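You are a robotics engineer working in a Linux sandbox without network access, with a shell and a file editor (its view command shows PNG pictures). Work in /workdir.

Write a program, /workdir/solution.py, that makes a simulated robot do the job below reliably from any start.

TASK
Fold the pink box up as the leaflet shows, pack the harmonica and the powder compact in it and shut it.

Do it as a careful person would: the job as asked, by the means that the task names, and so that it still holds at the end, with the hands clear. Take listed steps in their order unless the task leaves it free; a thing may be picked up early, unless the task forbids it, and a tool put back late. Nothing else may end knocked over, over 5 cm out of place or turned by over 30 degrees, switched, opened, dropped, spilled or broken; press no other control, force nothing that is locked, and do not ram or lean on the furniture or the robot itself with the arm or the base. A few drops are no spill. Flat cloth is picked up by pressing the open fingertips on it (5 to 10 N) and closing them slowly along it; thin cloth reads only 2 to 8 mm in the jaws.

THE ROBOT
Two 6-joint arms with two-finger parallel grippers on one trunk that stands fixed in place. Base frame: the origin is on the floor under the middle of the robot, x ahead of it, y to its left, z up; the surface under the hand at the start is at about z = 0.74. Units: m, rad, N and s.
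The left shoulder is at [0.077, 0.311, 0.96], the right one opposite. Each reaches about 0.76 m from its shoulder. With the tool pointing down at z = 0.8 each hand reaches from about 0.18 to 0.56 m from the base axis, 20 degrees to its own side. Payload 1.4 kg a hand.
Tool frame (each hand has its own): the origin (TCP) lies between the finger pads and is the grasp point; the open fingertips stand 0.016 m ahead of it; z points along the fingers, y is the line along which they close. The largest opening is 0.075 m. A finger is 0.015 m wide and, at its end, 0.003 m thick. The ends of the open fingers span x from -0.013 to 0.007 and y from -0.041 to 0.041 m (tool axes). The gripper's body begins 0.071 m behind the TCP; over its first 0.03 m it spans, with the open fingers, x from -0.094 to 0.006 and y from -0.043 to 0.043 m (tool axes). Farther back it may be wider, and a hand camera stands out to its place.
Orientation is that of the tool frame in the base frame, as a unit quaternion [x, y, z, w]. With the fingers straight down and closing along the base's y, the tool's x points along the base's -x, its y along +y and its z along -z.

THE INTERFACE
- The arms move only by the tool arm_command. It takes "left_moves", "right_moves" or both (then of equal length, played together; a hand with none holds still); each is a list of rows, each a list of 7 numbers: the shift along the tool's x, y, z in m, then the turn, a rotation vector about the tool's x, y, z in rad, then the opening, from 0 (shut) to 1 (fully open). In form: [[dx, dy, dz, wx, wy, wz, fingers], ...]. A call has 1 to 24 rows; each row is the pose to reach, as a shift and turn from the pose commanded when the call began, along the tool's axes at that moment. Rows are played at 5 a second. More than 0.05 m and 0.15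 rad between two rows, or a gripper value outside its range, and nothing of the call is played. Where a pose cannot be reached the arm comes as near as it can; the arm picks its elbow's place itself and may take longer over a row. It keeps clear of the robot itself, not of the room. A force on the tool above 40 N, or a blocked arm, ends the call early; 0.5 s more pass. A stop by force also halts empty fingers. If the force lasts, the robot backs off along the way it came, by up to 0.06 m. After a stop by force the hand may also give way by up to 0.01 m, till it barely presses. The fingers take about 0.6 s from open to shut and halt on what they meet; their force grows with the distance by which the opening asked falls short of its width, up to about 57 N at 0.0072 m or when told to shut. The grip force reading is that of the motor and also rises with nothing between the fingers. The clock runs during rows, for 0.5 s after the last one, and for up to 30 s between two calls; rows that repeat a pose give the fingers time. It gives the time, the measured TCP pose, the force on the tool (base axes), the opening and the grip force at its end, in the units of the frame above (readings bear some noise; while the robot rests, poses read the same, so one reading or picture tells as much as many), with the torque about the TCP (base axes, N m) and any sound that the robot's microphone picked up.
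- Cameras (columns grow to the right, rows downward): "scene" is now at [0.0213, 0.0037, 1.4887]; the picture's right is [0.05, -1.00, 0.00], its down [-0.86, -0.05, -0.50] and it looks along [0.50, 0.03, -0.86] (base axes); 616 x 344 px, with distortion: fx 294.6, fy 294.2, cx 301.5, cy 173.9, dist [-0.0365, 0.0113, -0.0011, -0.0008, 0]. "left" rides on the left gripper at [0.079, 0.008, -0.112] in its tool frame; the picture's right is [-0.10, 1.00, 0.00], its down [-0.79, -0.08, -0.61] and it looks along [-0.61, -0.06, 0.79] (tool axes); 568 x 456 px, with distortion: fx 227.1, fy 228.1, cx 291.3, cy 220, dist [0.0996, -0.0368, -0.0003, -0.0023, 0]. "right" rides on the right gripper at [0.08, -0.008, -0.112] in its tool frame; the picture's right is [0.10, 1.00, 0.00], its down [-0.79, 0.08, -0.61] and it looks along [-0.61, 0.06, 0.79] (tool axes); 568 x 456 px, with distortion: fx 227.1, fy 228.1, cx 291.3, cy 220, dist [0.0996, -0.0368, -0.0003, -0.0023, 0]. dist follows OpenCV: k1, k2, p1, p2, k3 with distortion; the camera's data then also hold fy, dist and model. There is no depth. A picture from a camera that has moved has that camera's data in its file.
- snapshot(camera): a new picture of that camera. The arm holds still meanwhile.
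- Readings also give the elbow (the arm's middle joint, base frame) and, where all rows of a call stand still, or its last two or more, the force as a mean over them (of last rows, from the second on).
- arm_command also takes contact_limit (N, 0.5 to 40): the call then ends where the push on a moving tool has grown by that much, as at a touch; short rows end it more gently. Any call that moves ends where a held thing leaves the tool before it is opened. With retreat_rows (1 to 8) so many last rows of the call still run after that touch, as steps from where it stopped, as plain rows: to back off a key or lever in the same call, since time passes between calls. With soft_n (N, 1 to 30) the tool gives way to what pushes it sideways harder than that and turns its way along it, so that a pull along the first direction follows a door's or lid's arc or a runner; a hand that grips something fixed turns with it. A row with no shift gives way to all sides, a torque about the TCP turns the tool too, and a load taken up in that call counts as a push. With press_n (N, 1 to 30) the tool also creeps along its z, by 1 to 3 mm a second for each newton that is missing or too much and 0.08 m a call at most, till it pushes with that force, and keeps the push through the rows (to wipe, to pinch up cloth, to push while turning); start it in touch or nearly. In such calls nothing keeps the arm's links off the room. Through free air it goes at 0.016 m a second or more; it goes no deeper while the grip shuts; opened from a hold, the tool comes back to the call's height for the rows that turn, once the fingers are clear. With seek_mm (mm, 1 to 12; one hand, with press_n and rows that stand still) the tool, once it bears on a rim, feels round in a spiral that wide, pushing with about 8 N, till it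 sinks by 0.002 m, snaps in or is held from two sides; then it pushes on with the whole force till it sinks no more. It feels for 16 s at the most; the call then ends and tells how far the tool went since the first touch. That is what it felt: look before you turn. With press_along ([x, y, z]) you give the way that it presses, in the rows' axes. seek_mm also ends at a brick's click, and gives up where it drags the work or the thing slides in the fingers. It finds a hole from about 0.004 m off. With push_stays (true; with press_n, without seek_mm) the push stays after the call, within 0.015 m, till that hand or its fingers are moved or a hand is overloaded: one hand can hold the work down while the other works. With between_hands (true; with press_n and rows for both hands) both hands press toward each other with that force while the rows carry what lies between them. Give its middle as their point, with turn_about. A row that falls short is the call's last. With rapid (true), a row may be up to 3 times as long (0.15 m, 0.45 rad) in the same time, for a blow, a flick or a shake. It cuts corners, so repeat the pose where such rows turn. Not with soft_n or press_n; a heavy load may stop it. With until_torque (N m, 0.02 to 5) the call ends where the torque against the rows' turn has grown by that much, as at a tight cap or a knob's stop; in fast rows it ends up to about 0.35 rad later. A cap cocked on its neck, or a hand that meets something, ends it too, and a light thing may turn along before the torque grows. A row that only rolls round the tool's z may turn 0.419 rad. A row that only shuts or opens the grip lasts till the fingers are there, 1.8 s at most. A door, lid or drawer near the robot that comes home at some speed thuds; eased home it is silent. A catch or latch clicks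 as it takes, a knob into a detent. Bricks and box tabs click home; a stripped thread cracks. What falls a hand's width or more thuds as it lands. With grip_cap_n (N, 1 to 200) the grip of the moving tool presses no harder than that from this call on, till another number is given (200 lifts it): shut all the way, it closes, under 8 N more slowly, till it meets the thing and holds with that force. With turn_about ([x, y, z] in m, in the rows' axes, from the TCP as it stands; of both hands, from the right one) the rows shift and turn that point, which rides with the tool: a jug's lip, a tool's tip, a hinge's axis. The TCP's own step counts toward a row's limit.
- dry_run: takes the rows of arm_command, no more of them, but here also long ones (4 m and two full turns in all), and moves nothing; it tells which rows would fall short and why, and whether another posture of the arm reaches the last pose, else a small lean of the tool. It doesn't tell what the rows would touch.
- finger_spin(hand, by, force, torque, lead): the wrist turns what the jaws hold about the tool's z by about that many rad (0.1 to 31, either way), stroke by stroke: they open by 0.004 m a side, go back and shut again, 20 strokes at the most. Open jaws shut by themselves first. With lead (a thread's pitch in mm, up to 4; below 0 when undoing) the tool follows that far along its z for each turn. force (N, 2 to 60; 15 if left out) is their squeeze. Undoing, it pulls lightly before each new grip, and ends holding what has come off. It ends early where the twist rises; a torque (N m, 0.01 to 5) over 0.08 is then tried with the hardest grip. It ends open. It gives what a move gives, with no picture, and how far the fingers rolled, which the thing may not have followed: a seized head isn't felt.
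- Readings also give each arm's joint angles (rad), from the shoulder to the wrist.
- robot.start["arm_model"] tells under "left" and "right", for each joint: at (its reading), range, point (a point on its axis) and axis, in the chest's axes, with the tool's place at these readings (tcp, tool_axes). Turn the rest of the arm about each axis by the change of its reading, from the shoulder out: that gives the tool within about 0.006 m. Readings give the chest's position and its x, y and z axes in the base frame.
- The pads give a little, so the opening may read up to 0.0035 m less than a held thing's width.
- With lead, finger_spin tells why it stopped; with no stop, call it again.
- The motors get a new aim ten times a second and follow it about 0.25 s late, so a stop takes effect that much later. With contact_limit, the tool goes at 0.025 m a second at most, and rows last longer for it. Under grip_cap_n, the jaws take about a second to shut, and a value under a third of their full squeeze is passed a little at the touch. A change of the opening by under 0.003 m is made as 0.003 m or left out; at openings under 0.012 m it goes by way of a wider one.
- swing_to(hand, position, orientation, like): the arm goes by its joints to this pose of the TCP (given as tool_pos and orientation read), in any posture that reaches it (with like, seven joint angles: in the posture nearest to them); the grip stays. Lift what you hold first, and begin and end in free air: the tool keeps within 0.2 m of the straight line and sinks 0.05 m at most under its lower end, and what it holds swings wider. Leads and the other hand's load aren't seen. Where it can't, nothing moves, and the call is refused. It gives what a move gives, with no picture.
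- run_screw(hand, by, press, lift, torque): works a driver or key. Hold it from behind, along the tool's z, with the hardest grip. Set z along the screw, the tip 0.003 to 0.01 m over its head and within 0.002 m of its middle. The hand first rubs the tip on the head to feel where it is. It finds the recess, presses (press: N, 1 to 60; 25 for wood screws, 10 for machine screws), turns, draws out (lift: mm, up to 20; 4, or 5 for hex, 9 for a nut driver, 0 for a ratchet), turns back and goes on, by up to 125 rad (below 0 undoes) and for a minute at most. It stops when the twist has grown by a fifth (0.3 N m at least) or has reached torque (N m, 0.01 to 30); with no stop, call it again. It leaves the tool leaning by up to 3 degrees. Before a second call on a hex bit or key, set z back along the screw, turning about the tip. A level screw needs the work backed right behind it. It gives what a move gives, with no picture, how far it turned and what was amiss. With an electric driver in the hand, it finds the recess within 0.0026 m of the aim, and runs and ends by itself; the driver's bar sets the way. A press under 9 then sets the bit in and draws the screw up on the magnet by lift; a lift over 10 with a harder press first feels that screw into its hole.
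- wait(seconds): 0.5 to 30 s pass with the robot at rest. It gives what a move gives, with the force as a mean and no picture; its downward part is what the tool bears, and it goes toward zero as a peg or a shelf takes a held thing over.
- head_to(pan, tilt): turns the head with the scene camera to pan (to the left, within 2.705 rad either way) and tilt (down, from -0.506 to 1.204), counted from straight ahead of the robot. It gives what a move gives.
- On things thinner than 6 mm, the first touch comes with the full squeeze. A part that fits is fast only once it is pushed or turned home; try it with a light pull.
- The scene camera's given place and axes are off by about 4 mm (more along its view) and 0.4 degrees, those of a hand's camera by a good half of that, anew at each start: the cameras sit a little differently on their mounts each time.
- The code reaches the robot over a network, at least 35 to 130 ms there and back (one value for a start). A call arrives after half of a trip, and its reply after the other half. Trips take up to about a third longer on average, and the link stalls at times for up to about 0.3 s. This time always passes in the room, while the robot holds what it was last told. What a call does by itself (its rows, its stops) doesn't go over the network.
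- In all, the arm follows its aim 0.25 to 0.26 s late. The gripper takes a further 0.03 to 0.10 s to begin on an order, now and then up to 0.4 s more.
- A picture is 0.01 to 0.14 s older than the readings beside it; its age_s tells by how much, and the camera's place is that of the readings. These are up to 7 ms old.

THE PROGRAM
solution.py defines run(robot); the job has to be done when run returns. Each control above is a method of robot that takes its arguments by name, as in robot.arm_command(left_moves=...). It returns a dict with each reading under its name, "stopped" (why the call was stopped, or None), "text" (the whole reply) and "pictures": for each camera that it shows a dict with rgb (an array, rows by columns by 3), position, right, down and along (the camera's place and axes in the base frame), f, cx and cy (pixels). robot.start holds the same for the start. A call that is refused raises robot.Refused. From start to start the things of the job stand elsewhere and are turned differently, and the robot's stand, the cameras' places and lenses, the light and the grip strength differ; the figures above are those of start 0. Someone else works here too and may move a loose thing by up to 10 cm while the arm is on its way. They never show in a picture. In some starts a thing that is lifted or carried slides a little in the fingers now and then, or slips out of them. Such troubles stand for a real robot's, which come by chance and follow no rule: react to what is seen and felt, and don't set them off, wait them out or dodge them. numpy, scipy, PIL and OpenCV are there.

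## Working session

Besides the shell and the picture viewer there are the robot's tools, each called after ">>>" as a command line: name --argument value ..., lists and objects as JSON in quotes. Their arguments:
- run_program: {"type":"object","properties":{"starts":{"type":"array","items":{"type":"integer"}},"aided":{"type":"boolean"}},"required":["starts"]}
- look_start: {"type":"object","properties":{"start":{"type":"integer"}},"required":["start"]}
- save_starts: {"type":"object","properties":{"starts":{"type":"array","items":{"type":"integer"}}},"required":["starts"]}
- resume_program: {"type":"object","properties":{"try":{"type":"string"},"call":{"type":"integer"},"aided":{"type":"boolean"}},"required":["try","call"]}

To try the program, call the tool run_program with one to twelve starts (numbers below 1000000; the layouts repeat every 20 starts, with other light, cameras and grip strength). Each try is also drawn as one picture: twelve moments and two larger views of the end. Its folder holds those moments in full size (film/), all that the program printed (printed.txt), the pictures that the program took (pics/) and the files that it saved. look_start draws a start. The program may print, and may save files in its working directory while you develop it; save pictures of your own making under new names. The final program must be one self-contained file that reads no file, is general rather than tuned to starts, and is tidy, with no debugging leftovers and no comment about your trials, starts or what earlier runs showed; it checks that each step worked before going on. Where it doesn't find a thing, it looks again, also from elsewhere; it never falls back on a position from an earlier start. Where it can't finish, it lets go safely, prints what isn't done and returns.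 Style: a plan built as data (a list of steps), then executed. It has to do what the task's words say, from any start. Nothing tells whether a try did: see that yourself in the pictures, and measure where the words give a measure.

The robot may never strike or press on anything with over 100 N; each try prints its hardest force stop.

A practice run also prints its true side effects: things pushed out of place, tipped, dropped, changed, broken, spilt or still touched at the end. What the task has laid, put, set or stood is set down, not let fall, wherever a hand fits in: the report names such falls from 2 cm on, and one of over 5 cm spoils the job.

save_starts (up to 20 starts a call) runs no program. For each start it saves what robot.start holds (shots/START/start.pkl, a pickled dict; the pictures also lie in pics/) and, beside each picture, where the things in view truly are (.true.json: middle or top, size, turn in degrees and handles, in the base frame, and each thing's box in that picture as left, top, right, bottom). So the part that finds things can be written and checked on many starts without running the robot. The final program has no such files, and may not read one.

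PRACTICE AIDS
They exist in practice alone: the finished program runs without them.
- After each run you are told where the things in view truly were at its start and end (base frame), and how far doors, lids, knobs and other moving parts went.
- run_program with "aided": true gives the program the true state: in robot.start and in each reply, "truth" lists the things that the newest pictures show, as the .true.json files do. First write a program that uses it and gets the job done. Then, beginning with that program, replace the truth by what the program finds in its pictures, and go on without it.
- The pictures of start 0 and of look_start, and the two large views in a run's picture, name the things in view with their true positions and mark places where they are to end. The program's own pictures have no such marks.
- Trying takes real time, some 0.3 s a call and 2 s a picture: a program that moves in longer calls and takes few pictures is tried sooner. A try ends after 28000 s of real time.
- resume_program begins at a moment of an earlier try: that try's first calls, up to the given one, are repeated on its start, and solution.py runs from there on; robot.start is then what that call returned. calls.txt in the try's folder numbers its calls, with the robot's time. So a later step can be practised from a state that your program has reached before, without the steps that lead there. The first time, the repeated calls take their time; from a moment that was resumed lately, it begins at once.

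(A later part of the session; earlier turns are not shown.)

```bash
cd /workdir; cat src/g_job.py src/k_plan.py; cat dev/mk.sh dev/y1.py dev/mc.sh; ls dev
```

```text
# ---------------------------------------------------------------- looking

U, V = np.eye(3)[:2]
# Poses from which a left hand looks at the flat blank: its shift from the blank's middle (m),
# its lean away from the arm's foot and to its left, and its roll (degrees).
SURVEY = [((0.0, 0.09, 0.14), 0, 0, 0), ((0.07, 0.02, 0.07), 35, 0, 55), ((-0.03, 0.03, 0.07), 0, -30, 50),
          ((0.0, 0.0, 0.05), 0, 0, -10), ((0.03, 0.10, 0.07), 10, 25, -40), ((0.0, 0.06, 0.06), -5, -15, -70)]


def leaning(direction, degrees):
    """Points down, leant by so many degrees toward a level direction."""
    return np.sin(np.radians(degrees)) * unit(direction) - np.cos(np.radians(degrees)) * UP


class Job:
    """The robot, what it believes, and its ways to look."""

    def __init__(self, robot):
        self.robot = robot
        self.belief = Belief(robot.start)
        self.hands = Hands(robot, self.belief)
        self.hold = self.work_place = self.sight = self.taken = None

    def snap(self, camera):
        """Takes a picture. The last sight is kept as (camera, view, the arm's joint readings)."""
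        view = View(self.hands.call("snapshot", camera=camera)["pictures"][camera])
        self.sight = (camera, view, None if camera == "scene" else self.hands.joints(camera))
        return view

    def viewpoint(self):
        return self.belief.camera(*self.sight, self.belief.mean)

    def look(self, camera, widest=10):
        """Updates the belief from a new picture. False if the picture does not fit it."""
        self.snap(camera)
        return self.belief.see(*self.sight, widest)

    def check(self, camera):
        """Looks at a box that may have slid a little; from the head, if a hand's camera makes nothing of it."""
        self.belief.loosen(PART["box"], (0.008, 0.008, 0.05))
        if not (self.look(camera, 16) or self.look("scene", 10)):
            raise Trouble("the box is not where it was")

    def expect(self, name, angle, sigma=3):
        self.belief.reset(FOLD[name], angle, sigma)

    def measure(self, name):
        """Takes from the last picture how far a crease is folded that may stand at any angle."""
        self.expect(name, self.belief.likeliest_fold(*self.sight, name), 8)

    def shows(self, name, rival):
        """Whether the last picture bears out the believed fold of a crease, as against a rival angle."""
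        return self.belief.evidence(*self.sight, name, rival) > -0.2

    def angle(self, name):
        return self.belief.mean[FOLD[name]]

    def on_table(self, at, axes, **more):
        """A hand's pose from a place (m) and axes in the base frame."""
        B, centre = self.belief.box()
        return Pose(B.T @ (at - centre) * 1000, B.T @ axes, **more)


def way_to(job, goal):
    """The shift (box axes, mm) and the turn (rad) that take the box to (x, y, yaw)."""
    B, centre = job.belief.box()
    return B.T @ (np.r_[goal[:2], TABLE] - centre) * 1000, (goal[2] - job.belief.mean[2] + np.pi) % (2 * np.pi) - np.pi


def is_at(job, goal, mm=7, radians=0.06):
    shift, twist = way_to(job, goal)
    return np.linalg.norm(shift) < mm and abs(twist) < radians


def head_views(job):
    """Pictures of the table from the head, turned anew for each, with the arms out of the way."""
    for hand in HANDS:
        job.hands.park(hand)
    for pan, tilt in ((0, 1.1), (0.35, 1.0), (-0.35, 1.0)):
        if not np.allclose(job.hands.reading["head pan, tilt"], (pan, tilt), atol=0.02):
            job.hands.reading = job.hands.call("head_to", pan=pan, tilt=tilt)
        yield job.snap("scene")


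def find_box(job):
    if not any(job.belief.search_box(view) and job.belief.see(*job.sight, 6, 0.3) for view in head_views(job)):
        raise Trouble("the box is not to be seen")


def calibrate(job, hand):
    """Learns an arm's flaws and its camera's mount by looking at the flat blank from several sides."""
    side, views, good = SIDE[hand], [], 0
    before = job.belief.mean.copy(), job.belief.cov.copy()
    for shift, out, across, roll in SURVEY:
        at = np.r_[np.clip(job.belief.box()[1][:2], (0.33, -0.03), (0.37, 0.03)), TABLE] + np.multiply(shift, (1, side, 1))
        ahead = unit((at - job.belief.arms[hand].points[0]) * (1, 1, 0))
        left = np.cross(UP, ahead)
        z = np.tan(np.radians(out)) * ahead + side * np.tan(np.radians(across)) * left - UP
        axes = frame(z, left) @ turn(UP, side * np.radians(roll))
        job.hands.travel(hand, job.on_table(at, axes))
        good += job.look(hand, 32 if good < 2 else 16)
        views.append(job.sight[1])
    job.belief.see_fingertips(hand, views)
    job.hands.park(hand)
    learnt = job.belief.mean.copy(), job.belief.cov.copy()
    job.belief.loosen(PART["box"], FIRST_SIGMA[PART["box"]])
    still = job.look("scene", 10) and is_at(job, learnt[0][PART["box"]], 4, 0.02)
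    job.belief.mean, job.belief.cov = learnt if still and good >= 4 else before
    if not still or good < 4:
        raise Trouble(f"the {hand} camera does not see the blank lie still")


# ---------------------------------------------------------------- the plan

@dataclass(frozen=True, eq=False)
class Step:
    """A function with its arguments, and the step by which the other hand holds the box meanwhile."""
    goal: str
    work: object
    arguments: tuple = ()
    hold: object = None


PIN_INNER = Step("pin the inner wall", pin, ("right", ON_INNER_WALL, 17))
PIN_FRONT = Step("pin the front wall", pin, ("right", ON_FRONT_WALL, 22))
PIN_LID = Step("pin the lid", pin, ("left", ON_LID, 22))
HOLD_SIDE = Step("hold the far side", hold_side, ("left",))
HOLD_FRONT = Step("hold the front wall", hold_front, ("right",))

PLAN = [
    Step("find the box", find_box),
    Step("calibrate the left arm", calibrate, ("left",)),
    Step("calibrate the right arm", calibrate, ("right",)),
    Step("make room for the blank", make_room, ((0.370, 0.002, 23), (0, 0.5, -100))),
    Step("slide the blank into reach", drag, (10,)),
    Step("fold the near side up", fold_lying, ("left", Crease("side-", 40, U), PRESS_SIDE), PIN_INNER),
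    Step("fold the far side up", fold_lying, ("left", Crease("side+", 45, U), PRESS_SIDE), PIN_INNER),
    Step("keep the blank in reach", drag, (14,)),
    Step("lift the inner wall's edge", lift_edge, ("right", Crease("inner", -20, V))),
    Step("fold the far front ear in", fold_ear, ("right", "front ear+", 1, -0.25), PIN_LID),
    Step("fold the near front ear in", fold_ear, ("right", "front ear-", 1, -0.2), PIN_LID),
    Step("fold the near back ear in", flatten_ear, ("left", "back ear-"), PIN_FRONT),
    Step("fold the far back ear in", flatten_ear, ("left", "back ear+"), PIN_FRONT),
    Step("fold the front wall up", raise_front, ("right",), HOLD_SIDE),
    Step("roll the inner wall in", roll_in, ("right",), HOLD_SIDE),
    Step("press the tabs home", seat_tabs, ("right",), HOLD_SIDE),
    Step("make room for the lid", make_room, ((0.372, -0.09, -5), (0, 0.77, 0))),
    Step("fold the near wing", fold_lying, ("left", Crease("wing-", 226, U), PRESS_WING), HOLD_FRONT),
    Step("fold the far wing", fold_lying, ("left", Crease("wing+", 226, U), PRESS_WING), HOLD_FRONT),
    Step("fold the flap", fold_lying, ("left", Crease("flap", -40, V), PRESS_FLAP), HOLD_FRONT),
    Step("raise the back wall and the lid", raise_lid, ("left",), HOLD_FRONT),
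    Step("pack the harmonica", pack, (HARMONICA,)),
    Step("pack the powder compact", pack, (COMPACT,)),
    Step("shut the lid", shut_lid, ("left",), HOLD_FRONT),
]
ATTEMPTS = 3


def free_hands(job):
    """Lays down what is held and takes both hands off the box, the working one first."""
    put_back(job)
    holder = job.hold.arguments[0] if job.hold else "left"
    job.hold = None
    for hand in (OTHER[holder], holder):
        let_go(job, hand)


def carry_out(job, step):
    """Takes the hold that a step asks for, unless the other hand has it already, and does the step."""
    if step.hold is not job.hold or step.hold is None:
        free_hands(job)
        if step.hold:
            step.hold.work(job, *step.hold.arguments)
            job.hold = step.hold
    step.work(job, *step.arguments)


def take_stock(job, step):
    """After trouble: frees the hands, sees anew how the box lies and brings a blank that has strayed back."""
    free_hands(job)
    find_box(job)
    for argument in step.arguments:
        if isinstance(argument, Crease):
            job.measure(argument.name)
    if job.work_place is not None and job.angle("front") < 10:
        drag(job, 14)


def achieve(job, step):
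    for attempt in range(ATTEMPTS):
        try:
            if attempt:
                take_stock(job, step)
            carry_out(job, step)
            return True
        except (Trouble, job.robot.Refused) as trouble:
            print(f"Trouble while trying to {step.goal}: {trouble}")
    return False


def withdraw(job):
    for _ in range(ATTEMPTS):
        try:
            return free_hands(job)
        except (Trouble, job.robot.Refused) as trouble:
            print(f"Trouble while letting go: {trouble}")


def run(robot):
    job, steps = Job(robot), list(PLAN)
    while steps and achieve(job, steps[0]):
        steps.pop(0)
    withdraw(job)
    print("Not done: " + "; ".join(step.goal for step in steps) if steps else "The box is folded, packed and shut.")
#!/bin/bash
cd /workdir; cat src/*.py dev/wrap.py "$@" > solution.py
ATTEMPTS=2; MAXCALLS=600
def run(robot): dev_run(robot)
#!/bin/bash
# dev/mc.sh steps keys runprefix [v]
cd /workdir/dev; export OMP_NUM_THREADS=1; R=($(cd ../runs; ls -d $3*)); h=$((${#R[@]}/2))
python3 mc.py $1 $2 ${R[@]:0:$h} $4 > /tmp/a1.txt 2>&1 & python3 mc.py $1 $2 ${R[@]:$h} $4 > /tmp/a2.txt 2>&1; wait; cat /tmp/a1.txt /tmp/a2.txt
ang.py
cam.py
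clear.py
col.py
e1.py
e10.py
e11.py
e12.py
e13.py
e14.py
e2.py
e3.py
e4.py
e5.py
e6.py
e7.py
e8.py
e9.py
ed.py
feas.py
fit0.py
fitcol.py
kin.py
lg.sh
lib0.py
lib1.py
lib2.py
load.py
mc.py
mc.sh
mk.sh
mock.py
off.py
p.sh
pk.sh
redo.py
seeks.py
show.py
wrap.py
x1.py
x2.py
x3.py
x4.py
x5.py
y1.py
y2.py
```

```bash
cd /workdir; cat src/j_things.py
```

```text
# ---------------------------------------------------------------- the things to pack

FINE_CELL = 0.0015


def harmonica_regions(along, across):
    return (along < 43) & (across < 10), (along < 68) & (across < 32) & ((along > 50) | (across > 15))


def compact_regions(along, across):
    radius = np.hypot(along, across)
    return (radius > 16) & (radius < 24), (radius > 29) & (radius < 46)


def mean_over(image, region):
    """The mean of an image over a region, for each place of the region within it."""
    return cv2.matchTemplate(image, (region / region.sum()).astype(np.float32), cv2.TM_CCORR)


@dataclass(frozen=True)
class Thing:
    """A thing to pack: its size (mm), how it looks, the hand that takes it, and its berth and heading in the box.

    `mark` maps its top's colour in a view; `regions` gives where that colour is and the ground around it."""
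    name: str
    length: float
    width: float
    height: float
    mark: object
    regions: object
    hand: str
    berth: tuple
    heading: np.ndarray

    @property
    def round(self):
        return self.length == self.width

    def seek(self, view, camera, centre, half, floor=0.0):
        """Its (x, y, yaw) within a rectangle, or None; camera is the true place of the view's camera."""
        points = level_grid(centre, np.add(half, 0.072), FINE_CELL, (floor + self.height) / 1000)
        marks = view.from_above(self.mark(view), camera, points)
        ground = view.from_above(abs(view.card_or_wood), camera, points) * (1 - marks)
        x, y = np.mgrid[-47:48, -47:48] * FINE_CELL * 1000

        def match(yaw):
            along, across = np.cos(yaw) * x + np.sin(yaw) * y, np.cos(yaw) * y - np.sin(yaw) * x
            top, around = self.regions(abs(along), abs(across))
            free = np.minimum(mean_over(ground, around & (across > 0)), mean_over(ground, around & (across < 0)))
            scores = gaussian_filter(mean_over(marks, top) * free, 1.0)
            i, j = np.unravel_index(scores.argmax(), scores.shape)
            return scores[i, j], *points[i + 47, j + 47, :2], yaw

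        best = match(0.0)
        for turns in () if self.round else (np.arange(0.15, np.pi, 0.15), np.arange(-0.12, 0.13, 0.03)):
            best = max(best, *map(match, best[3] + turns))
        return np.array(best[1:]) if best[0] > 0.55 else None


HARMONICA = Thing("harmonica", 102, 27, 19, View.steel, harmonica_regions, "left", (0, 29), U)
COMPACT = Thing("powder compact", 56, 56, 17, View.enamel, compact_regions, "right", (0, -25), V)
THINGS = (HARMONICA, COMPACT)
# How high over the ground the fingertips hold a thing (mm), and how hard (N).
GRIP_HEIGHT, GRIP_FORCE = 4.5, 24
# The height (mm) that large things on the table are taken to have.
CLUTTER_HEIGHT = 80


def locate(job, thing):
    for view in head_views(job):
        place = thing.seek(view, job.viewpoint(), (0.45, 0.03), (0.27, 0.44))
        if place is not None:
            return place
    raise Trouble(f"the {thing.name} is not to be seen")


def map_cells(points):
    """Row and column, in the map of the table, of points in the base frame."""
    return (points[..., :2] - MAP_POINTS[0, 0, :2]) / MAP_CELL


def clutter_map(job):
    """The cells in which the last picture shows something else than table or card."""
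    view = job.sight[1]
    other = view.from_above(view.card_or_wood == 0, job.viewpoint()) > 0.5
    return cv2.morphologyEx(other.astype(np.uint8), cv2.MORPH_OPEN, np.ones((4, 4)))


def card_edges(job):
    """Points on the edges of the box as it is folded now, in box axes."""
    poses = panel_poses(job.belief.angles()).values()
    R, t = (np.array([pose[i] for pose in poses])[EDGE_PANEL] for i in (0, 1))
    return np.einsum("nij,nj->ni", R, EDGE_POINT) + t


def height_map(job):
    """How high (mm) a hand had better stay over each cell, for the box and the large things in the last picture."""
    large = cv2.morphologyEx(clutter_map(job), cv2.MORPH_OPEN, np.ones((17, 17)))
    heights, edges, (B, centre) = large * float(CLUTTER_HEIGHT), card_edges(job), job.belief.box()
    cells = np.clip(np.round(map_cells(centre + edges @ B.T / 1000)), 0, np.subtract(heights.shape, 1))
    np.maximum.at(heights, tuple(cells.astype(int).T), edges[:, 2])
    return 8 + grey_dilation(heights, structure=-12 * np.maximum(np.hypot(*np.mgrid[-6:7, -6:7]) - 1, 0))


def hand_outline(gap):
    """Points on the underside of the fingers, of the gripper's body and of the camera, in tool axes."""
    fingers = [(x, side * (gap / 2 + FINGER + 0.36 * (TIP - z) * (x > 0)), z) for side in (-1, 1)
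               for z, back in ((0, -20), (-15, -35), (-30, -55), (-36, -75), (-42, -94)) for x in (6, back)]
    body = [(x, y, -55) for x in (6, -44, -94) for y in (-43, 0, 43)]
    return np.array(fingers + body + [(x, y, -100) for x in (62, 100) for y in (-21, 21)])


@dataclass(frozen=True)
class Grasp:
    """A way to hold a thing that lies at (x, y, yaw): the fingers lean by `pitch` to the heading, by `roll` to its left."""
    thing: Thing
    place: np.ndarray
    heading: np.ndarray
    pitch: float
    roll: float = 0

    def axes(self, heading):
        return turn(heading, np.radians(self.roll)) @ frame(leaning(heading, self.pitch), np.cross(UP, heading))

    def pose(self, job, spare=0.0):
        """The jaws about the thing, so many mm wider than it."""
        along = turn(UP, self.place[2])[:, 0]
        axes = self.axes(self.heading if self.thing.round else along * np.sign(along @ self.heading))
        gap = min(self.thing.width + spare, WIDE)
        height = GRIP_HEIGHT + gap / 2 * abs(axes[2, 1])
        return job.on_table(np.r_[self.place[:2], TABLE + height / 1000], axes, gap=gap, point=(-2, 0, TIP))

    def crowding(self, job, heights):
        """How deep (mm) the hand dips into a map of heights, with a little more for its lean."""
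        pose, (B, centre) = self.pose(job, 32), job.belief.box()
        points = pose.at + (hand_outline(pose.gap) - pose.point) @ pose.axes.T
        dips = map_coordinates(heights, map_cells(centre + points @ B.T / 1000).T, order=1) - points[:, 2]
        return max(dips.max(), 0) + 0.05 * self.pitch + 0.2 * abs(self.roll)


def best_grasp(job, thing, place, heights, pitches=(8, 16, 24)):
    """The grasp that the arm reaches and that keeps the hand off what stands around."""
    yaws = np.radians(range(0, 360, 20)) if thing.round else place[2] + np.array([0, np.pi])
    grasps = [Grasp(thing, place, turn(UP, yaw)[:, 0], pitch, roll) for yaw in yaws for pitch in pitches
              for roll in ((0,) if thing.round else range(-21, 22, 7))]
    costs, best, least = [grasp.crowding(job, heights) for grasp in grasps], None, np.inf
    for i in np.argsort(costs):
        if costs[i] < least:
            pose = grasps[i].pose(job)
            cost = costs[i] + 3 * job.hands.strain(thing.hand, pose) + job.hands.strain(thing.hand, pose.shifted(130 * UP)) / 3
            best, least = (grasps[i], cost) if cost < least else (best, least)
    return best


def holds(job, thing):
    return abs(job.hands.gap(thing.hand) - thing.width) < 10


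def check_held(job, thing):
    if not holds(job, thing):
        raise Trouble(f"the {thing.name} is not in the jaws")


def take(job, thing, place, heights):
    """Looks at a thing from close by, till it is right under the hand, and grips it."""
    hands, hand, grasp = job.hands, thing.hand, best_grasp(job, thing, place, heights)
    for _ in range(4):
        hands.travel(hand, grasp.pose(job, 50).shifted(125 * UP))
        hands.move(hand, grasp.pose(job, 50).shifted(65 * UP))
        place = thing.seek(job.snap(hand), job.viewpoint(), grasp.place[:2], (0.11, 0.11))
        if place is None:
            raise Trouble(f"the {thing.name} is not where it was")
        if np.linalg.norm(place[:2] - grasp.place[:2]) < 0.02 and abs(np.sin(place[2] - grasp.place[2])) < 0.3:
            break
        hands.move(hand, grasp.pose(job, 50).shifted(125 * UP))
        grasp = best_grasp(job, thing, place, heights)
    else:
        raise Trouble(f"the {thing.name} does not stay put")
    grasp = replace(grasp, place=place)
    around, grip = grasp.pose(job, 32), grasp.pose(job).but(gap=0)
    hands.move(hand, around.shifted(24 * UP), mm=14)
    hands.learn_trim(hand)
    hands.move(hand, around, mm=6)
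    job.taken = grasp
    hands.move(hand, grip.but(gap=thing.width + 4), grip, rest=3, grip_cap_n=GRIP_FORCE)
    check_held(job, thing)


def carry(job, pose, height):
    """Lifts what was taken so high (mm) and brings it over a pose."""
    thing = job.taken.thing
    here = job.hands.pose(thing.hand, pose.point).but(gap=0)
    job.hands.move(thing.hand, here.shifted((height - here.at[2]) * UP), mm=14)
    check_held(job, thing)
    job.hands.travel(thing.hand, pose.but(gap=0).shifted(height * UP))
    check_held(job, thing)


def set_down(job, pose):
    """Lowers what was taken till it lies, lets go of it and takes the hand up."""
    hands, thing, pose = job.hands, job.taken.thing, pose.but(gap=0)
    hand, free = thing.hand, pose.but(gap=thing.width + 14)
    hands.move(hand, pose.shifted(16 * UP), mm=14)
    hands.learn_trim(hand)
    check_held(job, thing)
    hands.move(hand, pose.but(push=-1.5 * UP), mm=4, rest=1)
    hands.move(hand, free.but(gap=thing.width), free, rest=2, grip_cap_n=200)
    job.taken = None
    hands.move(hand, free.shifted(30 * UP), free.shifted(110 * UP), mm=14)


def over_all(job):
    """A height (mm) at which a carried thing clears the box and the clutter."""
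    return 30 + max(card_edges(job)[:, 2].max(), CLUTTER_HEIGHT)


def put_back(job):
    """Lays a thing that is still in the jaws where it was taken."""
    if job.taken and holds(job, job.taken.thing):
        carry(job, job.taken.pose(job), over_all(job))
        set_down(job, job.taken.pose(job))
    job.taken = None


def is_packed(job, thing, place):
    """Whether a thing lies within the box, out of the way of the wings and the flap."""
    B, centre = job.belief.box()
    half = (thing.length - thing.width) / 2 * B.T @ turn(UP, place[2])[:, 0]
    extent = abs(B.T @ (np.r_[place[:2], TABLE] - centre) * 1000 - 2 * V) + abs(half) + thing.width / 2
    return extent[0] < 72 and extent[1] < 64


def pack(job, thing):
    place = locate(job, thing)
    if is_packed(job, thing, place):
        return
    job.check("scene")
    take(job, thing, place, height_map(job))
    berth = Pose((*thing.berth, CARD + GRIP_HEIGHT), replace(job.taken, roll=0).axes(thing.heading), 0, (-2, 0, TIP))
    carry(job, berth, over_all(job))
    job.hands.move(thing.hand, berth.shifted(88 * UP))
    job.check(thing.hand)
    set_down(job, berth)
    job.hands.park(thing.hand)
    job.check("scene")
    if not is_packed(job, thing, locate(job, thing)):
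        raise Trouble(f"the {thing.name} does not lie in the box")


# ---------------------------------------------------------------- room to work

def clearance(taken):
    """The distance in mm from each cell of a map to the nearest taken one."""
    return cv2.distanceTransform((taken == 0).astype(np.uint8), cv2.DIST_L2, 5) * MAP_CELL * 1000


def middle_of_table(job):
    """The y halfway between whatever stands to the left and to the right of the box."""
    x, y = MAP_POINTS[:, 0, 0], MAP_POINTS[0, :, 1]
    blocked = median_filter(clutter_map(job)[(x > 0.48) & (x < 0.62)].mean(0), 25) > 0.55
    centre = job.belief.mean[1]
    return (y[blocked & (y > centre)].min(initial=0.5) + y[blocked & (y < centre)].max(initial=-0.5)) / 2


def swept_map(job, goal):
    """The cells that the box covers at a goal, and those that it crosses on its way there."""
    start, covers = job.belief.mean[PART["box"]], []
    for share in np.linspace(0, 1, 9):
        x, y, yaw = start + share * np.r_[goal[:2] - start[:2], way_to(job, goal)[1]]
        covers.append(np.zeros(MAP_POINTS.shape[:2], np.uint8))
        for name, (R, t) in panel_poses(job.belief.angles()).items():
            corners = (np.pad(PANELS[name][3][0], ((0, 0), (0, 1))) @ R.T + t) @ turn(UP, yaw).T / 1000 + (x, y, 0)
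            cv2.fillConvexPoly(covers[-1], np.round(map_cells(corners)[:, ::-1]).astype(np.int32), 1)
    return covers[-1] | (np.max(covers, 0) & (clearance(covers[0]) > 6))


def free_spot(job, thing, place):
    """Where to put a thing that is in the way of the box's next move; None if it may stay."""
    def room(distances, spots):
        half = (thing.length - thing.width) / 2000 * np.stack([np.cos(spots[:, 2]), np.sin(spots[:, 2])], 1)
        return np.min([map_coordinates(distances, map_cells(spots[:, :2] + k * half).T, order=1)
                       for k in (-1, 0, 1)], 0) - thing.width / 2

    from_box = clearance(swept_map(job, job.work_place))
    if room(from_box, place[None])[0] > 18:
        return None
    clutter = clutter_map(job) & (np.linalg.norm(MAP_POINTS[..., :2] - place[:2], axis=2) > thing.length / 2000 + 0.02)
    spots = np.array([(*point[:2], yaw) for point in level_grid(place[:2], (0.16, 0.16), 0.008).reshape(-1, 3)
                      for yaw in np.radians([0, 45, 90, 135])])
    reach = np.linalg.norm(spots[:, :2] - job.belief.arms[thing.hand].points[0][:2], axis=1)
    lack = np.maximum(28 - room(from_box, spots), 0) + 0.6 * np.maximum(45 - room(clearance(clutter), spots), 0)
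    cost = lack + 400 * np.maximum(reach - 0.55, 0) + 50 * np.linalg.norm(spots[:, :2] - place[:2], axis=1)
    return spots[np.argmin(cost + 1000 * (spots[:, 0] < 0.45))]


def make_room(job, place, drift):
    """Chooses the box's next work place and sets aside what is in its way.

    The place is (x, y, yaw in degrees), and drifts so much for each m that the table's middle lies to the left."""
    next(head_views(job))
    job.work_place = (place + np.clip(middle_of_table(job), -0.07, 0.14) * np.array(drift)) * (1, 1, np.pi / 180)
    for thing in THINGS:
        for _ in range(3):
            place = locate(job, thing)
            spot = free_spot(job, thing, place)
            if spot is None:
                break
            heights = height_map(job)
            take(job, thing, place, heights)
            pose = best_grasp(job, thing, spot, heights, [job.taken.pitch]).pose(job)
            carry(job, pose, over_all(job))
            set_down(job, pose)
```

```bash
cd /workdir; cat dev/mc.py; cat dev/wrap.py; dev/mk.sh dev/y1.py; time dev/mc.sh 20 arms,Arms 098 v
```

```text
"""python3 dev/mc.py steps keys run... : read-space clearances with the flaws and box poses of real runs"""
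from feas import *
import glob,re
G['MAXCALLS']=1e9
def mc(run,steps,keys):
    d=sorted(glob.glob(f'/workdir/runs/{run}*'))[-1]; n=int(d.split('start')[1])%20; out=[]
    S={}
    for f in glob.glob(d+'/state_*.pkl'): s=pickle.load(open(f,'rb')); S[s['i']]=s
    for i in steps:
        if i not in S: continue
        s=S[i]; M=Mock(n,G); M.start=s['start']; M.start.setdefault('truth',[]); M.o.update(s['H']['reading']); job=G['JOB']=G['Job'](G['Spy'](M)); G['OFFSET'][:2]=OFF[n]
        job.belief.mean,job.belief.cov=s['mean'],s['cov']; job.hands.__dict__.update({k:v for k,v in s['H'].items() if k!='clicks'}); job.__dict__.update(s['job']); job.hold=G[s['hold']] if s.get('hold') else None
        if HOOK: HOOK(job,i)
        G['WORST'].clear()
        try: G['carry_out'](job,G['PLAN'][i])
        except G['Trouble'] as e: pass
        out.append(f'{i}:'+' '.join(f"{k[0]}{G['WORST'].get(k)}"+(' ['+G['WHY'].get(k,'')+']' if VERB else '') for k in keys))
    print(run,' | '.join(out),flush=True)
HOOK=None
if __name__=='__main__':
    for run in [a for a in sys.argv[3:] if a!='v']: mc(run,list(map(int,sys.argv[1].split(','))),sys.argv[2].split(','))

# ================================================================ DEV WRAPPER
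import pickle, glob, time, traceback
exec(open('/workdir/dev/col.py').read().replace('K.fk(q)','K(q)'))
np.set_printoptions(precision=1, suppress=True, linewidth=200, legacy='1.25')
MOCK=globals().get('MOCK',False)
TRUE={'side+':'right side','side-':'left side','front ear+':'right front ear','front ear-':'left front ear','back ear+':'right back ear','back ear-':'left back ear','front':'front wall','rim':'wall top','inner':'inner wall','back':'back wall','lid':'lid','flap':'lid flap','wing+':'right lid wing','wing-':'left lid wing'}
BRIEF={n:n.replace('front ear','fe').replace('back ear','be').replace('side','s').replace('wing','w') for n in TRUE}
LOG=open('log.txt','w',buffering=1) if not MOCK else None
def log(*a):
    if LOG: LOG.write(' '.join(map(str,a))+'\n')
class Spy:
    def __init__(s,robot,n=0): s.robot=robot; s.start=robot.start; s.Refused=robot.Refused; s.n=n; s.truth=robot.start.get('truth',[]); s.log=[]
    def __getattr__(s,name):
        def f(**k):
            if s.n>MAXCALLS: raise RuntimeError('too many calls')
            try: o=getattr(s.robot,name)(**k); s.n+=1
            except s.Refused as e: log('  REFUSED',name,str(e)[:200]); raise
            if name=='swing_to': log(f'  #{s.n} swing_to',k['hand'],np.round((np.array(o[k['hand']+'_tool_pos'])-k['position'])*1000),)
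            if name=='snapshot': s.truth=o.get('truth',[])
            for l in o.get('text','').split('\n'):
                if any(w in l for w in ('sound','heard','out of reach','meet','click','thud')): log(f'  #{s.n} !',l[:150])
            if o.get('stopped'): log(f'  #{s.n} STOP',o['stopped'][:150])
            s.last=o; return o
        return f
def true_state(truth):
    a={}; box=None
    for t in truth:
        if t['name']=='pink box': box=t
        for n,tn in TRUE.items():
            if t['name']=='pink box '+tn: a[n]=t['now']
    return box,a
def tell(job,tag='',est=True):
    box,a=true_state(job.robot.truth); b=job.belief; e=b.angles(); s=f'#{job.robot.n} {tag}'
    if box: s+=f" box({box['centre'][0]*1000:.0f},{box['centre'][1]*1000:.0f},{box['yaw']:.0f}"+(f",tilt{box['tilt']}" if box['tilt'] else '')+')'
    if box and est: s+=' err'+str((b.mean[:3]-[*box['centre'][:2],np.radians(box['yaw'])])*[1000,1000,57.3])
    if not box and est: s+=' bel'+str(b.mean[:3]*[1000,1000,57.3])+''.join(f' {BRIEF[n]}={e[n]:.0f}' for n in e if abs(e[n]-job.__dict__.setdefault('tolde',{}).get(n,0))>2); job.tolde=e
    old=job.__dict__.setdefault('told',{})
    for n in a:
        if abs(a[n]-old.get(n,0))>1.5 or est and abs(a[n]-e[n])>4: s+=f' {BRIEF[n]}={a[n]:.0f}'+(f'/{e[n]:.0f}' if est else ''); old[n]=a[n]
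    for t in job.robot.truth:
        if t['name'] in('harmonica','powder compact'):
            c=np.array(t['centre'])*1000
            if np.linalg.norm(c-old.get(t['name'],0))>2: s+=f" {t['name'][:4]}{np.round(c)}y{t['yaw']:.0f}"+(f"t{t['tilt']}" if t.get('tilt') else ''); old[t['name']]=c
    log(s)
def peek(job,tag='',cam='scene'):
    if not MOCK: job.robot.snapshot(camera=cam); tell(job,tag,False)
def where(job,h,tag='',point=(0,0,16)):
    H=job.hands; p=H.pose(h,point); g=H.pose(h,point,H.goal[h])
    if not MOCK: log(f'#{job.robot.n} {tag} {h[0]} at',np.round(p.at).astype(int),'off',np.round(p.at-g.at).astype(int),'o',np.round(np.degrees(to_rotvec(p.axes@g.axes.T))).astype(int),'F',np.round(job.belief.box()[0].T@H.reading[h+'_force']).astype(int),f"gap {H.gap(h):.1f} g{H.reading[h+'_grip_force']:.0f}")
_see=Belief.see; _fit=View.fit
def fit(self,*a):
    global QUALITY; r=_fit(self,*a); QUALITY=(len(r[2]),r[3]); return r
View.fit=fit
def see(self,camera,view,q,widest,*a):
    prior=(self.mean.copy(),self.cov.copy()); ag=_see(self,camera,view,q,widest,*a)
    JOB.robot.log.append(dict(n=JOB.robot.n,camera=camera,q=q,prior=prior,mean=self.mean.copy(),agree=ag,widest=widest,pic={k:v for k,v in JOB.robot.last['pictures'][camera].items() if k!='rgb'},truth=JOB.robot.truth))
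    tell(JOB,f'{camera[0]}{QUALITY}'+('' if ag else ' REJECTED'))
    return ag
Belief.see=see
def logged(owner,name,fmt=lambda r:r):
    f=getattr(owner,name) if owner else globals()[name]
    def g(*a,**k): r=f(*a,**k); log('   ',name,fmt(r)); return r
    setattr(owner,name,g) if owner else globals().__setitem__(name,g)
_mm=lambda r:None if r is None else r*(1000,1000,57.3)
logged(None,'best_grasp',lambda g:(round(np.degrees(np.arctan2(g.heading[1],g.heading[0]))),g.pitch,g.roll)); logged(Thing,'seek',_mm); logged(None,'free_spot',_mm); logged(None,'middle_of_table',lambda r:round(r*1000)); logged(Belief,'likeliest_fold'); logged(Belief,'evidence',lambda r:round(float(r),2))
def hand_points(g):
    P=[(x,s*(g/2+t),z) for s in(-1,1) for z in(8,0,-15,-30,-42) for x in(6,np.interp(-z,[-16,15,30,42],[-6,-35,-55,-94])) for t in(0,3+(16-z)*.364*(x>0))]
    return np.array(P+[(x,y,z) for x in(6,-94) for y in(-43,43) for z in(-55,-100)]+[(x,y,z) for x in(62,100) for y in(-21,21) for z in(-100,-130)],float)
WORST={}; WHY={}; OFFSET=np.zeros(3)
CLUTTER=np.array([[458,676,335,625,78],[458,676,-555,-265,52],[500,640,-520,-300,80],[220,450,407,600,44],[300,370,480,540,60],[220,436,-550,-320,32],[270,400,-490,-385,60],[680,800,-440,470,40],[705,800,-440,470,100],[740,800,-440,470,170],[780,900,-440,470,300]])
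def gap_clutter(b,P):
    C=(np.vstack([b[0],P])-(0,0,TABLE))*1000-OFFSET; r=np.r_[b[1]*1000,np.zeros(len(P))]
    d=np.maximum(CLUTTER[:,None,[0,2,4]]*(1,1,-9)-C,C-CLUTTER[:,None,[1,3,4]])
    D=np.linalg.norm(np.maximum(d,0),axis=2)+np.minimum(d.max(2),0)-r; k,i=np.unravel_index(D.argmin(),D.shape); global CULPRIT; CULPRIT=(k,i-len(b[1]),np.round(C[i]+OFFSET)); return D.min()
def check(H,hand,path):
    def bl(h,q,g,f=NO_FLAW): return balls(lambda q:H.arms[h].pose(q,f)[::-1],q,g/75)
    def led(h,q,load): lead=load/STIFFNESS; return q+lead*.1/max(.1,np.linalg.norm(H.arms[h].pose(q+lead)[1]-H.arms[h].pose(q)[1]))
    oh=OTHER[hand]; o=bl(oh,H.goal[oh],H.opening[oh]); oc=bl(oh,led(oh,H.goal[oh],H.load[oh]),H.opening[oh])
    for q,load,g in path:
        b=bl(hand,q,g); c=led(hand,q,load); bc=bl(hand,c,g); bt=bl(hand,q,g,H.belief.flaw(hand)); R,p=H.arms[hand].pose(q,H.belief.flaw(hand)); arm=H.arms[hand]
        for k,f in(('clutter',lambda:gap_clutter(bt,p+hand_points(g)@R.T/1000)),('arms',lambda:gap_arms(bc,o)*1000),('Arms',lambda:gap_arms(bc,oc)*1000),('stand',lambda:gap_stand(bc)*1000),('table',lambda:min((hand_points(g)@R.T)[:,2].min()+(p[2]-TABLE)*1000+8,(bt[0][-7:,2]-bt[1][-7:]-TABLE).min()*1000)),('limit',lambda:min((c-arm.low).min(),(arm.high-c).min())*573)):
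            v=f()
            if v<WORST.get(k,999)-.5: P=H.pose(hand,q=q); WHY[k]=f"{hand[0]} at{np.round(P.at)} z{np.round(P.axes[:,2]*100)} g{g:.0f} "+(f"box{CULPRIT[0]} {hand_points(g)[CULPRIT[1]] if CULPRIT[1]>=0 else CULPRIT[1]} {CULPRIT[2]}" if k=='clutter' else f'ball {BALL}' if k=='stand' else f'{PAIR[:2]} '+' '.join(str(np.round(H.belief.box()[0].T@(c-H.belief.box()[1])*1000)) for c in PAIR[2:]) if k in('arms','Arms') else '')
            WORST[k]=min(WORST.get(k,999),round(v))
if MOCK:
    _play=Hands.play
    def play(self,paths,**k): [check(self,h,p) for h,p in paths.items()]; return _play(self,paths,**k)
    Hands.play=play
    _solve=Hands.solve
    def solve(self,hand,pose,seed=None):
        r=_solve(self,hand,pose,seed); k='miss' if pose.at[2]<95 else 'high'; WORST[k]=min(WORST.get(k,999),-round(r[2])); return r
    Hands.solve=solve
    Hands.gap=lambda s,h:s.reading[h+"_finger_gap"]*1000+9
    Job.snap=lambda s,c:setattr(s,'sight',(c,None,None)); Job.viewpoint=lambda s:None
    Belief.see=lambda *a:True; Belief.see_fingertips=lambda *a:None; Belief.evidence=lambda *a:1.0; Belief.likeliest_fold=lambda *a:0
    holds=lambda *a:True; print=lambda *a:None; _n=[0]
    def is_packed(*a): _n[0]+=1; return _n[0]%2==0
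    def clutter_map(job):
        P=MAP_POINTS*1000-OFFSET; return np.any([(P[...,0]>c[0])&(P[...,0]<c[1])&(P[...,1]>c[2])&(P[...,1]<c[3]) for c in CLUTTER],0).astype(np.uint8)
    PLACES={}
    def seek(s,*a): return PLACES[s.name]
    Thing.seek=seek
    def make_room(job,place,drift): job.work_place=(place+(0.038+OFFSET[1]/1000)*np.array(drift))*(1,1,np.pi/180)
    Hands.clicks=property(lambda s:2,lambda s,v:None)
    def search(self,view): t=true_state(JOB.robot.truth)[0]; self.mean[:3]=[*t['centre'][:2],np.radians(t['yaw'])]; return True
    Belief.search_box=search
def save_state(job,i):
    H=job.hands
    pickle.dump(dict(i=i,start=job.first,mean=job.belief.mean,cov=job.belief.cov,H={k:getattr(H,k) for k in('aim','goal','load','way','trim','opening','reading','clicks')},hold=next((k for k,v in globals().items() if v is job.hold and v is not None),None),
        job={k:v for k,v in job.__dict__.items() if k not in('robot','belief','hands','sight','first','hold')}),open(f'state_{job.robot.n}.pkl','wb'))
PEEK=(); STEP=0; LAST=99; MAXCALLS=640
def dev_run(robot,resume=None,first=None):
    global JOB,STEP
    spy=Spy(robot); i0=0
    if resume:
        S=pickle.load(open(glob.glob(f'/workdir/runs/{resume[0]}*/state_{resume[1]}.pkl')[0],'rb')); spy.start=S['start']; spy.n=resume[1]; i0=S['i'] if first is None else first
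    JOB=job=Job(spy); job.first=spy.start
    if resume:
        job.belief.mean,job.belief.cov=S['mean'],S['cov']; job.hands.__dict__.update(S['H']); job.__dict__.update(S['job']); job.hold=globals()[S['hold']] if S.get('hold') else None
    try:
        for STEP in range(i0,min(len(PLAN),LAST+1)):
            log(f'== {STEP} {PLAN[STEP].goal} @{spy.n} t={job.hands.reading["clock"]}'); save_state(job,STEP)
            if not achieve(job,PLAN[STEP]): print('GAVE UP',STEP); break
        else: log(f'== end @{spy.n} t={job.hands.reading["clock"]}'); save_state(job,STEP+1); print('reached the end',spy.n)
        withdraw(job); peek(job,'final')
    except Exception as e: print('CRASH in',STEP,traceback.format_exc()[-700:])
    pickle.dump(spy.log,open('looks.pkl','wb'))
if not MOCK:
    import builtins,sys
    def print(*a): log('PRINT',*a); builtins.print(f'#{JOB.robot.n}',*a)
    _move=Hands.move
    def move(self,hand,*poses,**k):
        f=sys._getframe(1); name=f.f_code.co_name
        for part in [[p] for p in poses] if name in SPLIT else [poses]:
            try: _move(self,hand,*part,**k)
            finally: where(JOB,hand,f'{name}:{f.f_lineno-f.f_code.co_firstlineno}',part[-1].point)
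            if name in SPLIT or STEP in PEEK and part[-1].at[2]<150 and name not in('let_go','touch_down'): peek(JOB,'   ',hand if name in HANDCAM else 'scene')
    Hands.move=move
    _both=Hands.move_both
    def both(self,poses,mm):
        try: _both(self,poses,mm)
        finally: [where(JOB,h,'both'+str(np.round(p.push).astype(int))) for h,p in poses.items()]
    Hands.move_both=both
SPLIT=HANDCAM=()
098_start43 20:a8 [l at[-79.  96. 133.] z[   2.    9. -100.] g0 (19, 22) [-40. -26. 336.] [-13. -84. 363.]] A3 [l at[-79.  96. 133.] z[   2.    9. -100.] g0 (19, 22) [-40. -26. 336.] [ -7. -81. 337.]]
098_start47 20:a33 [l at[-79.  96. 133.] z[   2.    9. -100.] g0 (18, 21) [-25. -13. 303.] [ 38. -94. 310.]] A39 [l at[-79.  96. 133.] z[   2.    9. -100.] g0 (18, 22) [-25. -13. 303.] [  -3. -115.  314.]]
098_start48 20:a25 [l at[-79.  96. 133.] z[   2.    9. -100.] g0 (19, 22) [-41. -27. 341.] [ -11. -106.  360.]] A19 [l at[-79.  96. 133.] z[   2.    9. -100.] g0 (18, 22) [-41. -28. 312.] [  -4. -102.  329.]]
098_start51 20:a24 [l at[-79.  96. 133.] z[   2.    9. -100.] g0 (19, 22) [-57. -30. 350.] [ -3. -95. 360.]] A19 [l at[-79.  96. 133.] z[   2.    9. -100.] g0 (18, 22) [-56. -34. 322.] [  4. -92. 331.]]
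098_start53 20:a27 [l at[-79.  96. 133.] z[   2.    9. -100.] g0 (19, 22) [-54. -29. 345.] [  5. -93. 355.]] A24 [l at[-79.  96. 133.] z[   2.    9. -100.] g0 (18, 22) [-54. -32. 316.] [ 11. -91. 325.]]
098_start54 20:a24 [l at[-79.  96. 133.] z[   2.    9. -100.] g0 (19, 22) [-47. -23. 348.] [-10. -99. 359.]] A17 [l at[-79.  96. 133.] z[   2.    9. -100.] g0 (18, 22) [-46. -26. 319.] [ -4. -96. 328.]]
098_start55 20:a4 [l at[-79.  96. 133.] z[   2.    9. -100.] g0 (19, 22) [-45. -31. 340.] [-19. -86. 364.]] A0 [l at[-79.  96. 133.] z[   2.    9. -100.] g0 (19, 22) [-45. -31. 340.] [-12. -83. 336.]]
098_start57 20:a12 [l at[-79.  96. 133.] z[   2.    9. -100.] g0 (19, 22) [-38. -28. 334.] [-11. -90. 362.]] A7 [l at[-79.  96. 133.] z[   2.    9. -100.] g0 (19, 22) [-38. -28. 334.] [ -5. -87. 334.]]
098_start58 20:a24 [l at[-79.  96. 133.] z[   2.    9. -100.] g0 (18, 22) [-46. -34. 322.] [  -6. -105.  359.]] A17 [l at[-79.  96. 133.] z[   2.    9. -100.] g0 (18, 22) [-46. -34. 322.] [   0. -102.  327.]]
098_start59 20:a31 [l at[-79.  96. 133.] z[   2.    9. -100.] g0 (19, 22) [-41. -19. 344.] [ -12. -104.  361.]] A24 [l at[-79.  96. 133.] z[   2.    9. -100.] g0 (18, 22) [-41. -21. 315.] [  -5. -101.  331.]]
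real	0m2.249s
user	0m4.053s
sys	0m0.329s
```

```bash
cd /workdir; cat dev/col.py; cat dev/feas.py; awk '/^== 20/{p=1} p' runs/098_start55/log.txt | head -70
```

```text
SPH=np.array([[0, 0, -36, 7, -102, 20], [0, 0, -40, 0, -145, 28], [0, 0, -83, 30, -83, 12], [0, 0, -76, -24, -79, 16], [0, 0, -16, 40, -77, 5], [0, 0, -8, -28, -81, 15], [0, 1, -7, 0, 17, 8], [0, 1, 3, 3, -7, 6], [0, 1, 2, 16, -51, 9], [0, 1, -48, 21, -33, 1], [0, 1, -90, 21, -51, 2], [0, 0, 86, -1, -122, 12], [1, 0, -47, 2, -172, 29], [2, 0, -115, -3, -163, 32], [2, 0, -114, -2, -192, 28], [3, 0, -42, -1, -234, 48], [3, 0, -37, -1, -290, 37], [3, 0, -35, 7, -357, 33], [3, 0, -8, -22, -437, 35]],float)
def balls(K,q,g):
    q=np.array(q,float); F=[]
    for j,val in ((None,0),(5,0),(4,np.pi/2),(3,0)):
        if j is not None: q[j]=val
        F.append(K.fk(q))
    C=[];r=[]
    for f,fi,x,y,z,rr in SPH:
        for sg in ((1,-1) if fi else (1,)):
            p,R=F[int(f)]; C.append(p+R@np.array([x,sg*(y+fi*37.5*g),z])/1000); r.append(rr/1000)
    return np.array(C),np.array(r)
def gap_arms(a,b):
    global PAIR
    D=np.linalg.norm(a[0][:,None]-b[0][None],axis=2)-a[1][:,None]-b[1][None]; i,j=np.unravel_index(D.argmin(),D.shape); PAIR=(i,j,a[0][i],b[0][j]); return D.min()
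def gap_stand(a):
    C,r=a; dx=C[:,0]-0.163; dz=np.maximum(C[:,2]-0.863,0.70-C[:,2])
    global BALL
    D=np.hypot(np.maximum(dx,0),np.maximum(dz,0))+np.minimum(np.maximum(dx,dz),0)-r; BALL=(D.argmin(),np.round(C[D.argmin()]*1000)); return D.min()
"""python3 dev/feas.py x,y,yaw ... [steps=a:b] [v] : runs PLAN of solution.py kinematically at these box poses"""
import sys,types,os,itertools; sys.path.insert(0,'/workdir/dev')
from mock import *
os.makedirs('/tmp/mock',exist_ok=True); os.chdir('/tmp/mock')
M=types.ModuleType('sol'); sys.modules['sol']=M; G=M.__dict__; G['MOCK']=True
exec(compile(open('/workdir/solution.py').read().replace('miss > WORST_MISS','False'),'/workdir/solution.py','exec'),G)
VERB='v' in sys.argv; LIM={'high':-12,'miss':-2,'table':4,'limit':-10,'arms':14,'stand':-1,'clutter':20}
_s=G['Hands'].solve; BAD=[]
def solve(self,h,pose,seed=None):
    r=_s(self,h,pose,seed)
    if r[2]>3: BAD.append((round(r[2]),h[0],np.round(pose.at),np.round(pose.axes[:,2],2).tolist(),np.round(r[0],2).tolist()))
    return r
G['Hands'].solve=solve
def go(n,steps=range(3,24),pose=None,angles={}):
    M=Mock(n,G); job=G['JOB']=G['Job'](G['Spy'](M)); G['OFFSET'][:2]=OFF[n]; T={t['name']:t for t in M.start['truth']}
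    for k in('harmonica','powder compact'): G['PLACES'][k]=np.r_[T[k]['centre'][:2],np.radians(T[k]['yaw'])]
    G['make_room'](job,*G['PLAN'][3 if steps[0]<17 else 16].arguments)
    t=T['pink box']; job.belief.mean[:3]=job.work_place if steps[0]>4 else [*t['centre'][:2],np.radians(t['yaw'])]
    if pose: job.belief.mean[:3]=job.work_place=np.array([pose[0]/1000,pose[1]/1000,np.radians(pose[2])])
    for k,a in angles.items(): job.belief.mean[G['FOLD'][k]]=a
    for h in('left','right'): job.hands.park(h)
    out=[]
    for i in steps:
        step=G['PLAN'][i]; G['WORST'].clear(); BAD.clear()
        try: G['carry_out'](job,G['replace'](step,work=G['make_room']) if step.work.__name__=='make_room' else step)
        except G['Trouble'] as e: G['WORST']['T'+str(e)[:20]]=-99
        bad={k:v for k,v in G['WORST'].items() if v<LIM.get(k,0)}; out.append((i,bad))
        for k in bad if VERB else (): print('    ',i,k,bad[k],G['WHY'].get(k,''))
        if VERB and BAD: print('    ',i,len(BAD),*max(BAD,key=lambda b:b[0]))
    return out
OFF=[(50,0),(0,-50),(-50,50),(0,-100),(0,50),(-50,50),(-50,-50),(0,100),(0,0),(-50,0),(0,0),(0,-50),(0,-50),(0,-50),(0,0),(-50,-50),(0,100),(-50,-50),(-50,0),(50,0)]
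def show(pose,out): print(pose,' | '.join(f"{w} "+','.join(f'{k[0]}{v}' for k,v in b.items()) for w,b in out if b))
== 20 raise the back wall and the lid @344 t=598.2
#346 raise_lid:9 l at [-73 204  74] off [-1 -1  0] o [0 0 0] F [2 0 2] gap 40.0 g0
#347 l(92, 132) box(371,-108,-4) err[-1.6 -4.2 -0.8] inner=87/92 rim=94/88
#348 raise_lid:11 l at [-73 205  39] off [-1  0 -1] o [0 0 0] F [2 0 2] gap 40.0 g0
#349 raise_lid:12 l at [-74 204  37] off [-1 -1 -2] o [0 0 0] F [0 2 1] gap 2.5 g20
  #350 ! left hand out of reach, approached as far as the arm can: row 13 (row 13: the arm would meet the other arm; short by 0.008 m and 0.0 rad)
  #351 swing_to left [-0.  3. -1.]
#351 raise_lid:13 l at [-75 110 124] off [0 0 0] o [0 0 0] F [-2  4 -3] gap 2.5 g16
PRINT Trouble while trying to raise the back wall and the lid: the left arm was stopped: a pose is out of reach
  #352 STOP stopped in row 12 (left hand): the held thing left the tool; the commanded pose is now the measured one
  #353 swing_to left [ 0. -0.  0.]
#356 let_go:7 r at [ 64 -10  26] off [17 29  5] o [ 7 -3 -3] F [-4 -3  2] gap 41.0 g0
#357 let_go:8 r at [ 58 -53 124] off [11 17 -1] o [ 8 -3 -3] F [ 1  2 -2] gap 41.0 g0
#359 s(227, 307) box(415,-52,-10) err[-1.9 -1.4 -2.3] rim=93/88
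#361 hold_front:4 r at [ 44 -11 101] off [14 22 13] o [ 8 -2 -3] F [-2 -3  1] gap 50.0 g0
#362 r(55, 74) box(415,-52,-10) err[-2.7 -0.1 -0. ] rim=93/88 inner=86/92 back=6/-0
#363 hold_front:6 r at [46 -8 70] off [16 25 42] o [ 7 -2 -3] F [-5 -6 13] gap 50.2 g1
#364 hold_front:7 r at [47 -9 66] off [17 24 38] o [ 7 -2 -3] F [ 0 -2 13] gap 0.0 g40
PRINT Trouble while trying to raise the back wall and the lid: the jaws missed the front wall
PRINT GAVE UP 20
#365 let_go:7 r at [ 61 -26  69] off [15 23  8] o [ 7 -2 -3] F [ 3  2 -1] gap 0.0 g41
#366 let_go:8 r at [ 57 -64 131] off [12 15  6] o [ 8 -2 -3] F [5 3 0] gap 0.0 g40
#368 final box(425,-23,-8)
```

```bash
cd /workdir; cat dev/ed.py; for f in 1.02 1.06; do sed -i -E "s/slant = np.radians\([0-9.]+ \* back\)/slant = np.radians($f * back)/" src/i_lid.py; dev/mk.sh dev/y1.py; echo $f; dev/mc.sh 20 arms,Arms,limit,miss 098; done
```

```text
import os; os.chdir('/workdir')
def sub(p,old,new,n=1):
    s=open(p).read(); assert old in s,(p,old[:60]); open(p,'w').write(s.replace(old,new) if n==0 else s.replace(old,new,n))
def between(p,a,b,new):
    s=open(p).read(); i=s.index(a); j=s.index(b,i) if b else len(s); open(p,'w').write(s[:i]+new+s[j:])
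1.02
098_start43 20:a18 A14 l101 m0
098_start47 20:a43 A53 l102 m0
098_start48 20:a39 A31 l102 m0
098_start51 20:a32 A29 l102 m0
098_start53 20:a35 A32 l102 m0
098_start54 20:a35 A29 l102 m0
098_start55 20:a15 A9 l102 m0
098_start57 20:a23 A18 l102 m0
098_start58 20:a33 A29 l102 m0
098_start59 20:a44 A37 l102 m0
1.06
098_start43 20:a26 A20 l101 m0
098_start47 20:a48 A61 l102 m0
098_start48 20:a45 A38 l102 m0
098_start51 20:a37 A36 l102 m0
098_start53 20:a40 A39 l102 m0
098_start54 20:a41 A37 l102 m0
098_start55 20:a23 A15 l102 m0
098_start57 20:a31 A25 l102 m0
098_start58 20:a40 A37 l102 m0
098_start59 20:a51 A45 l102 m0
```

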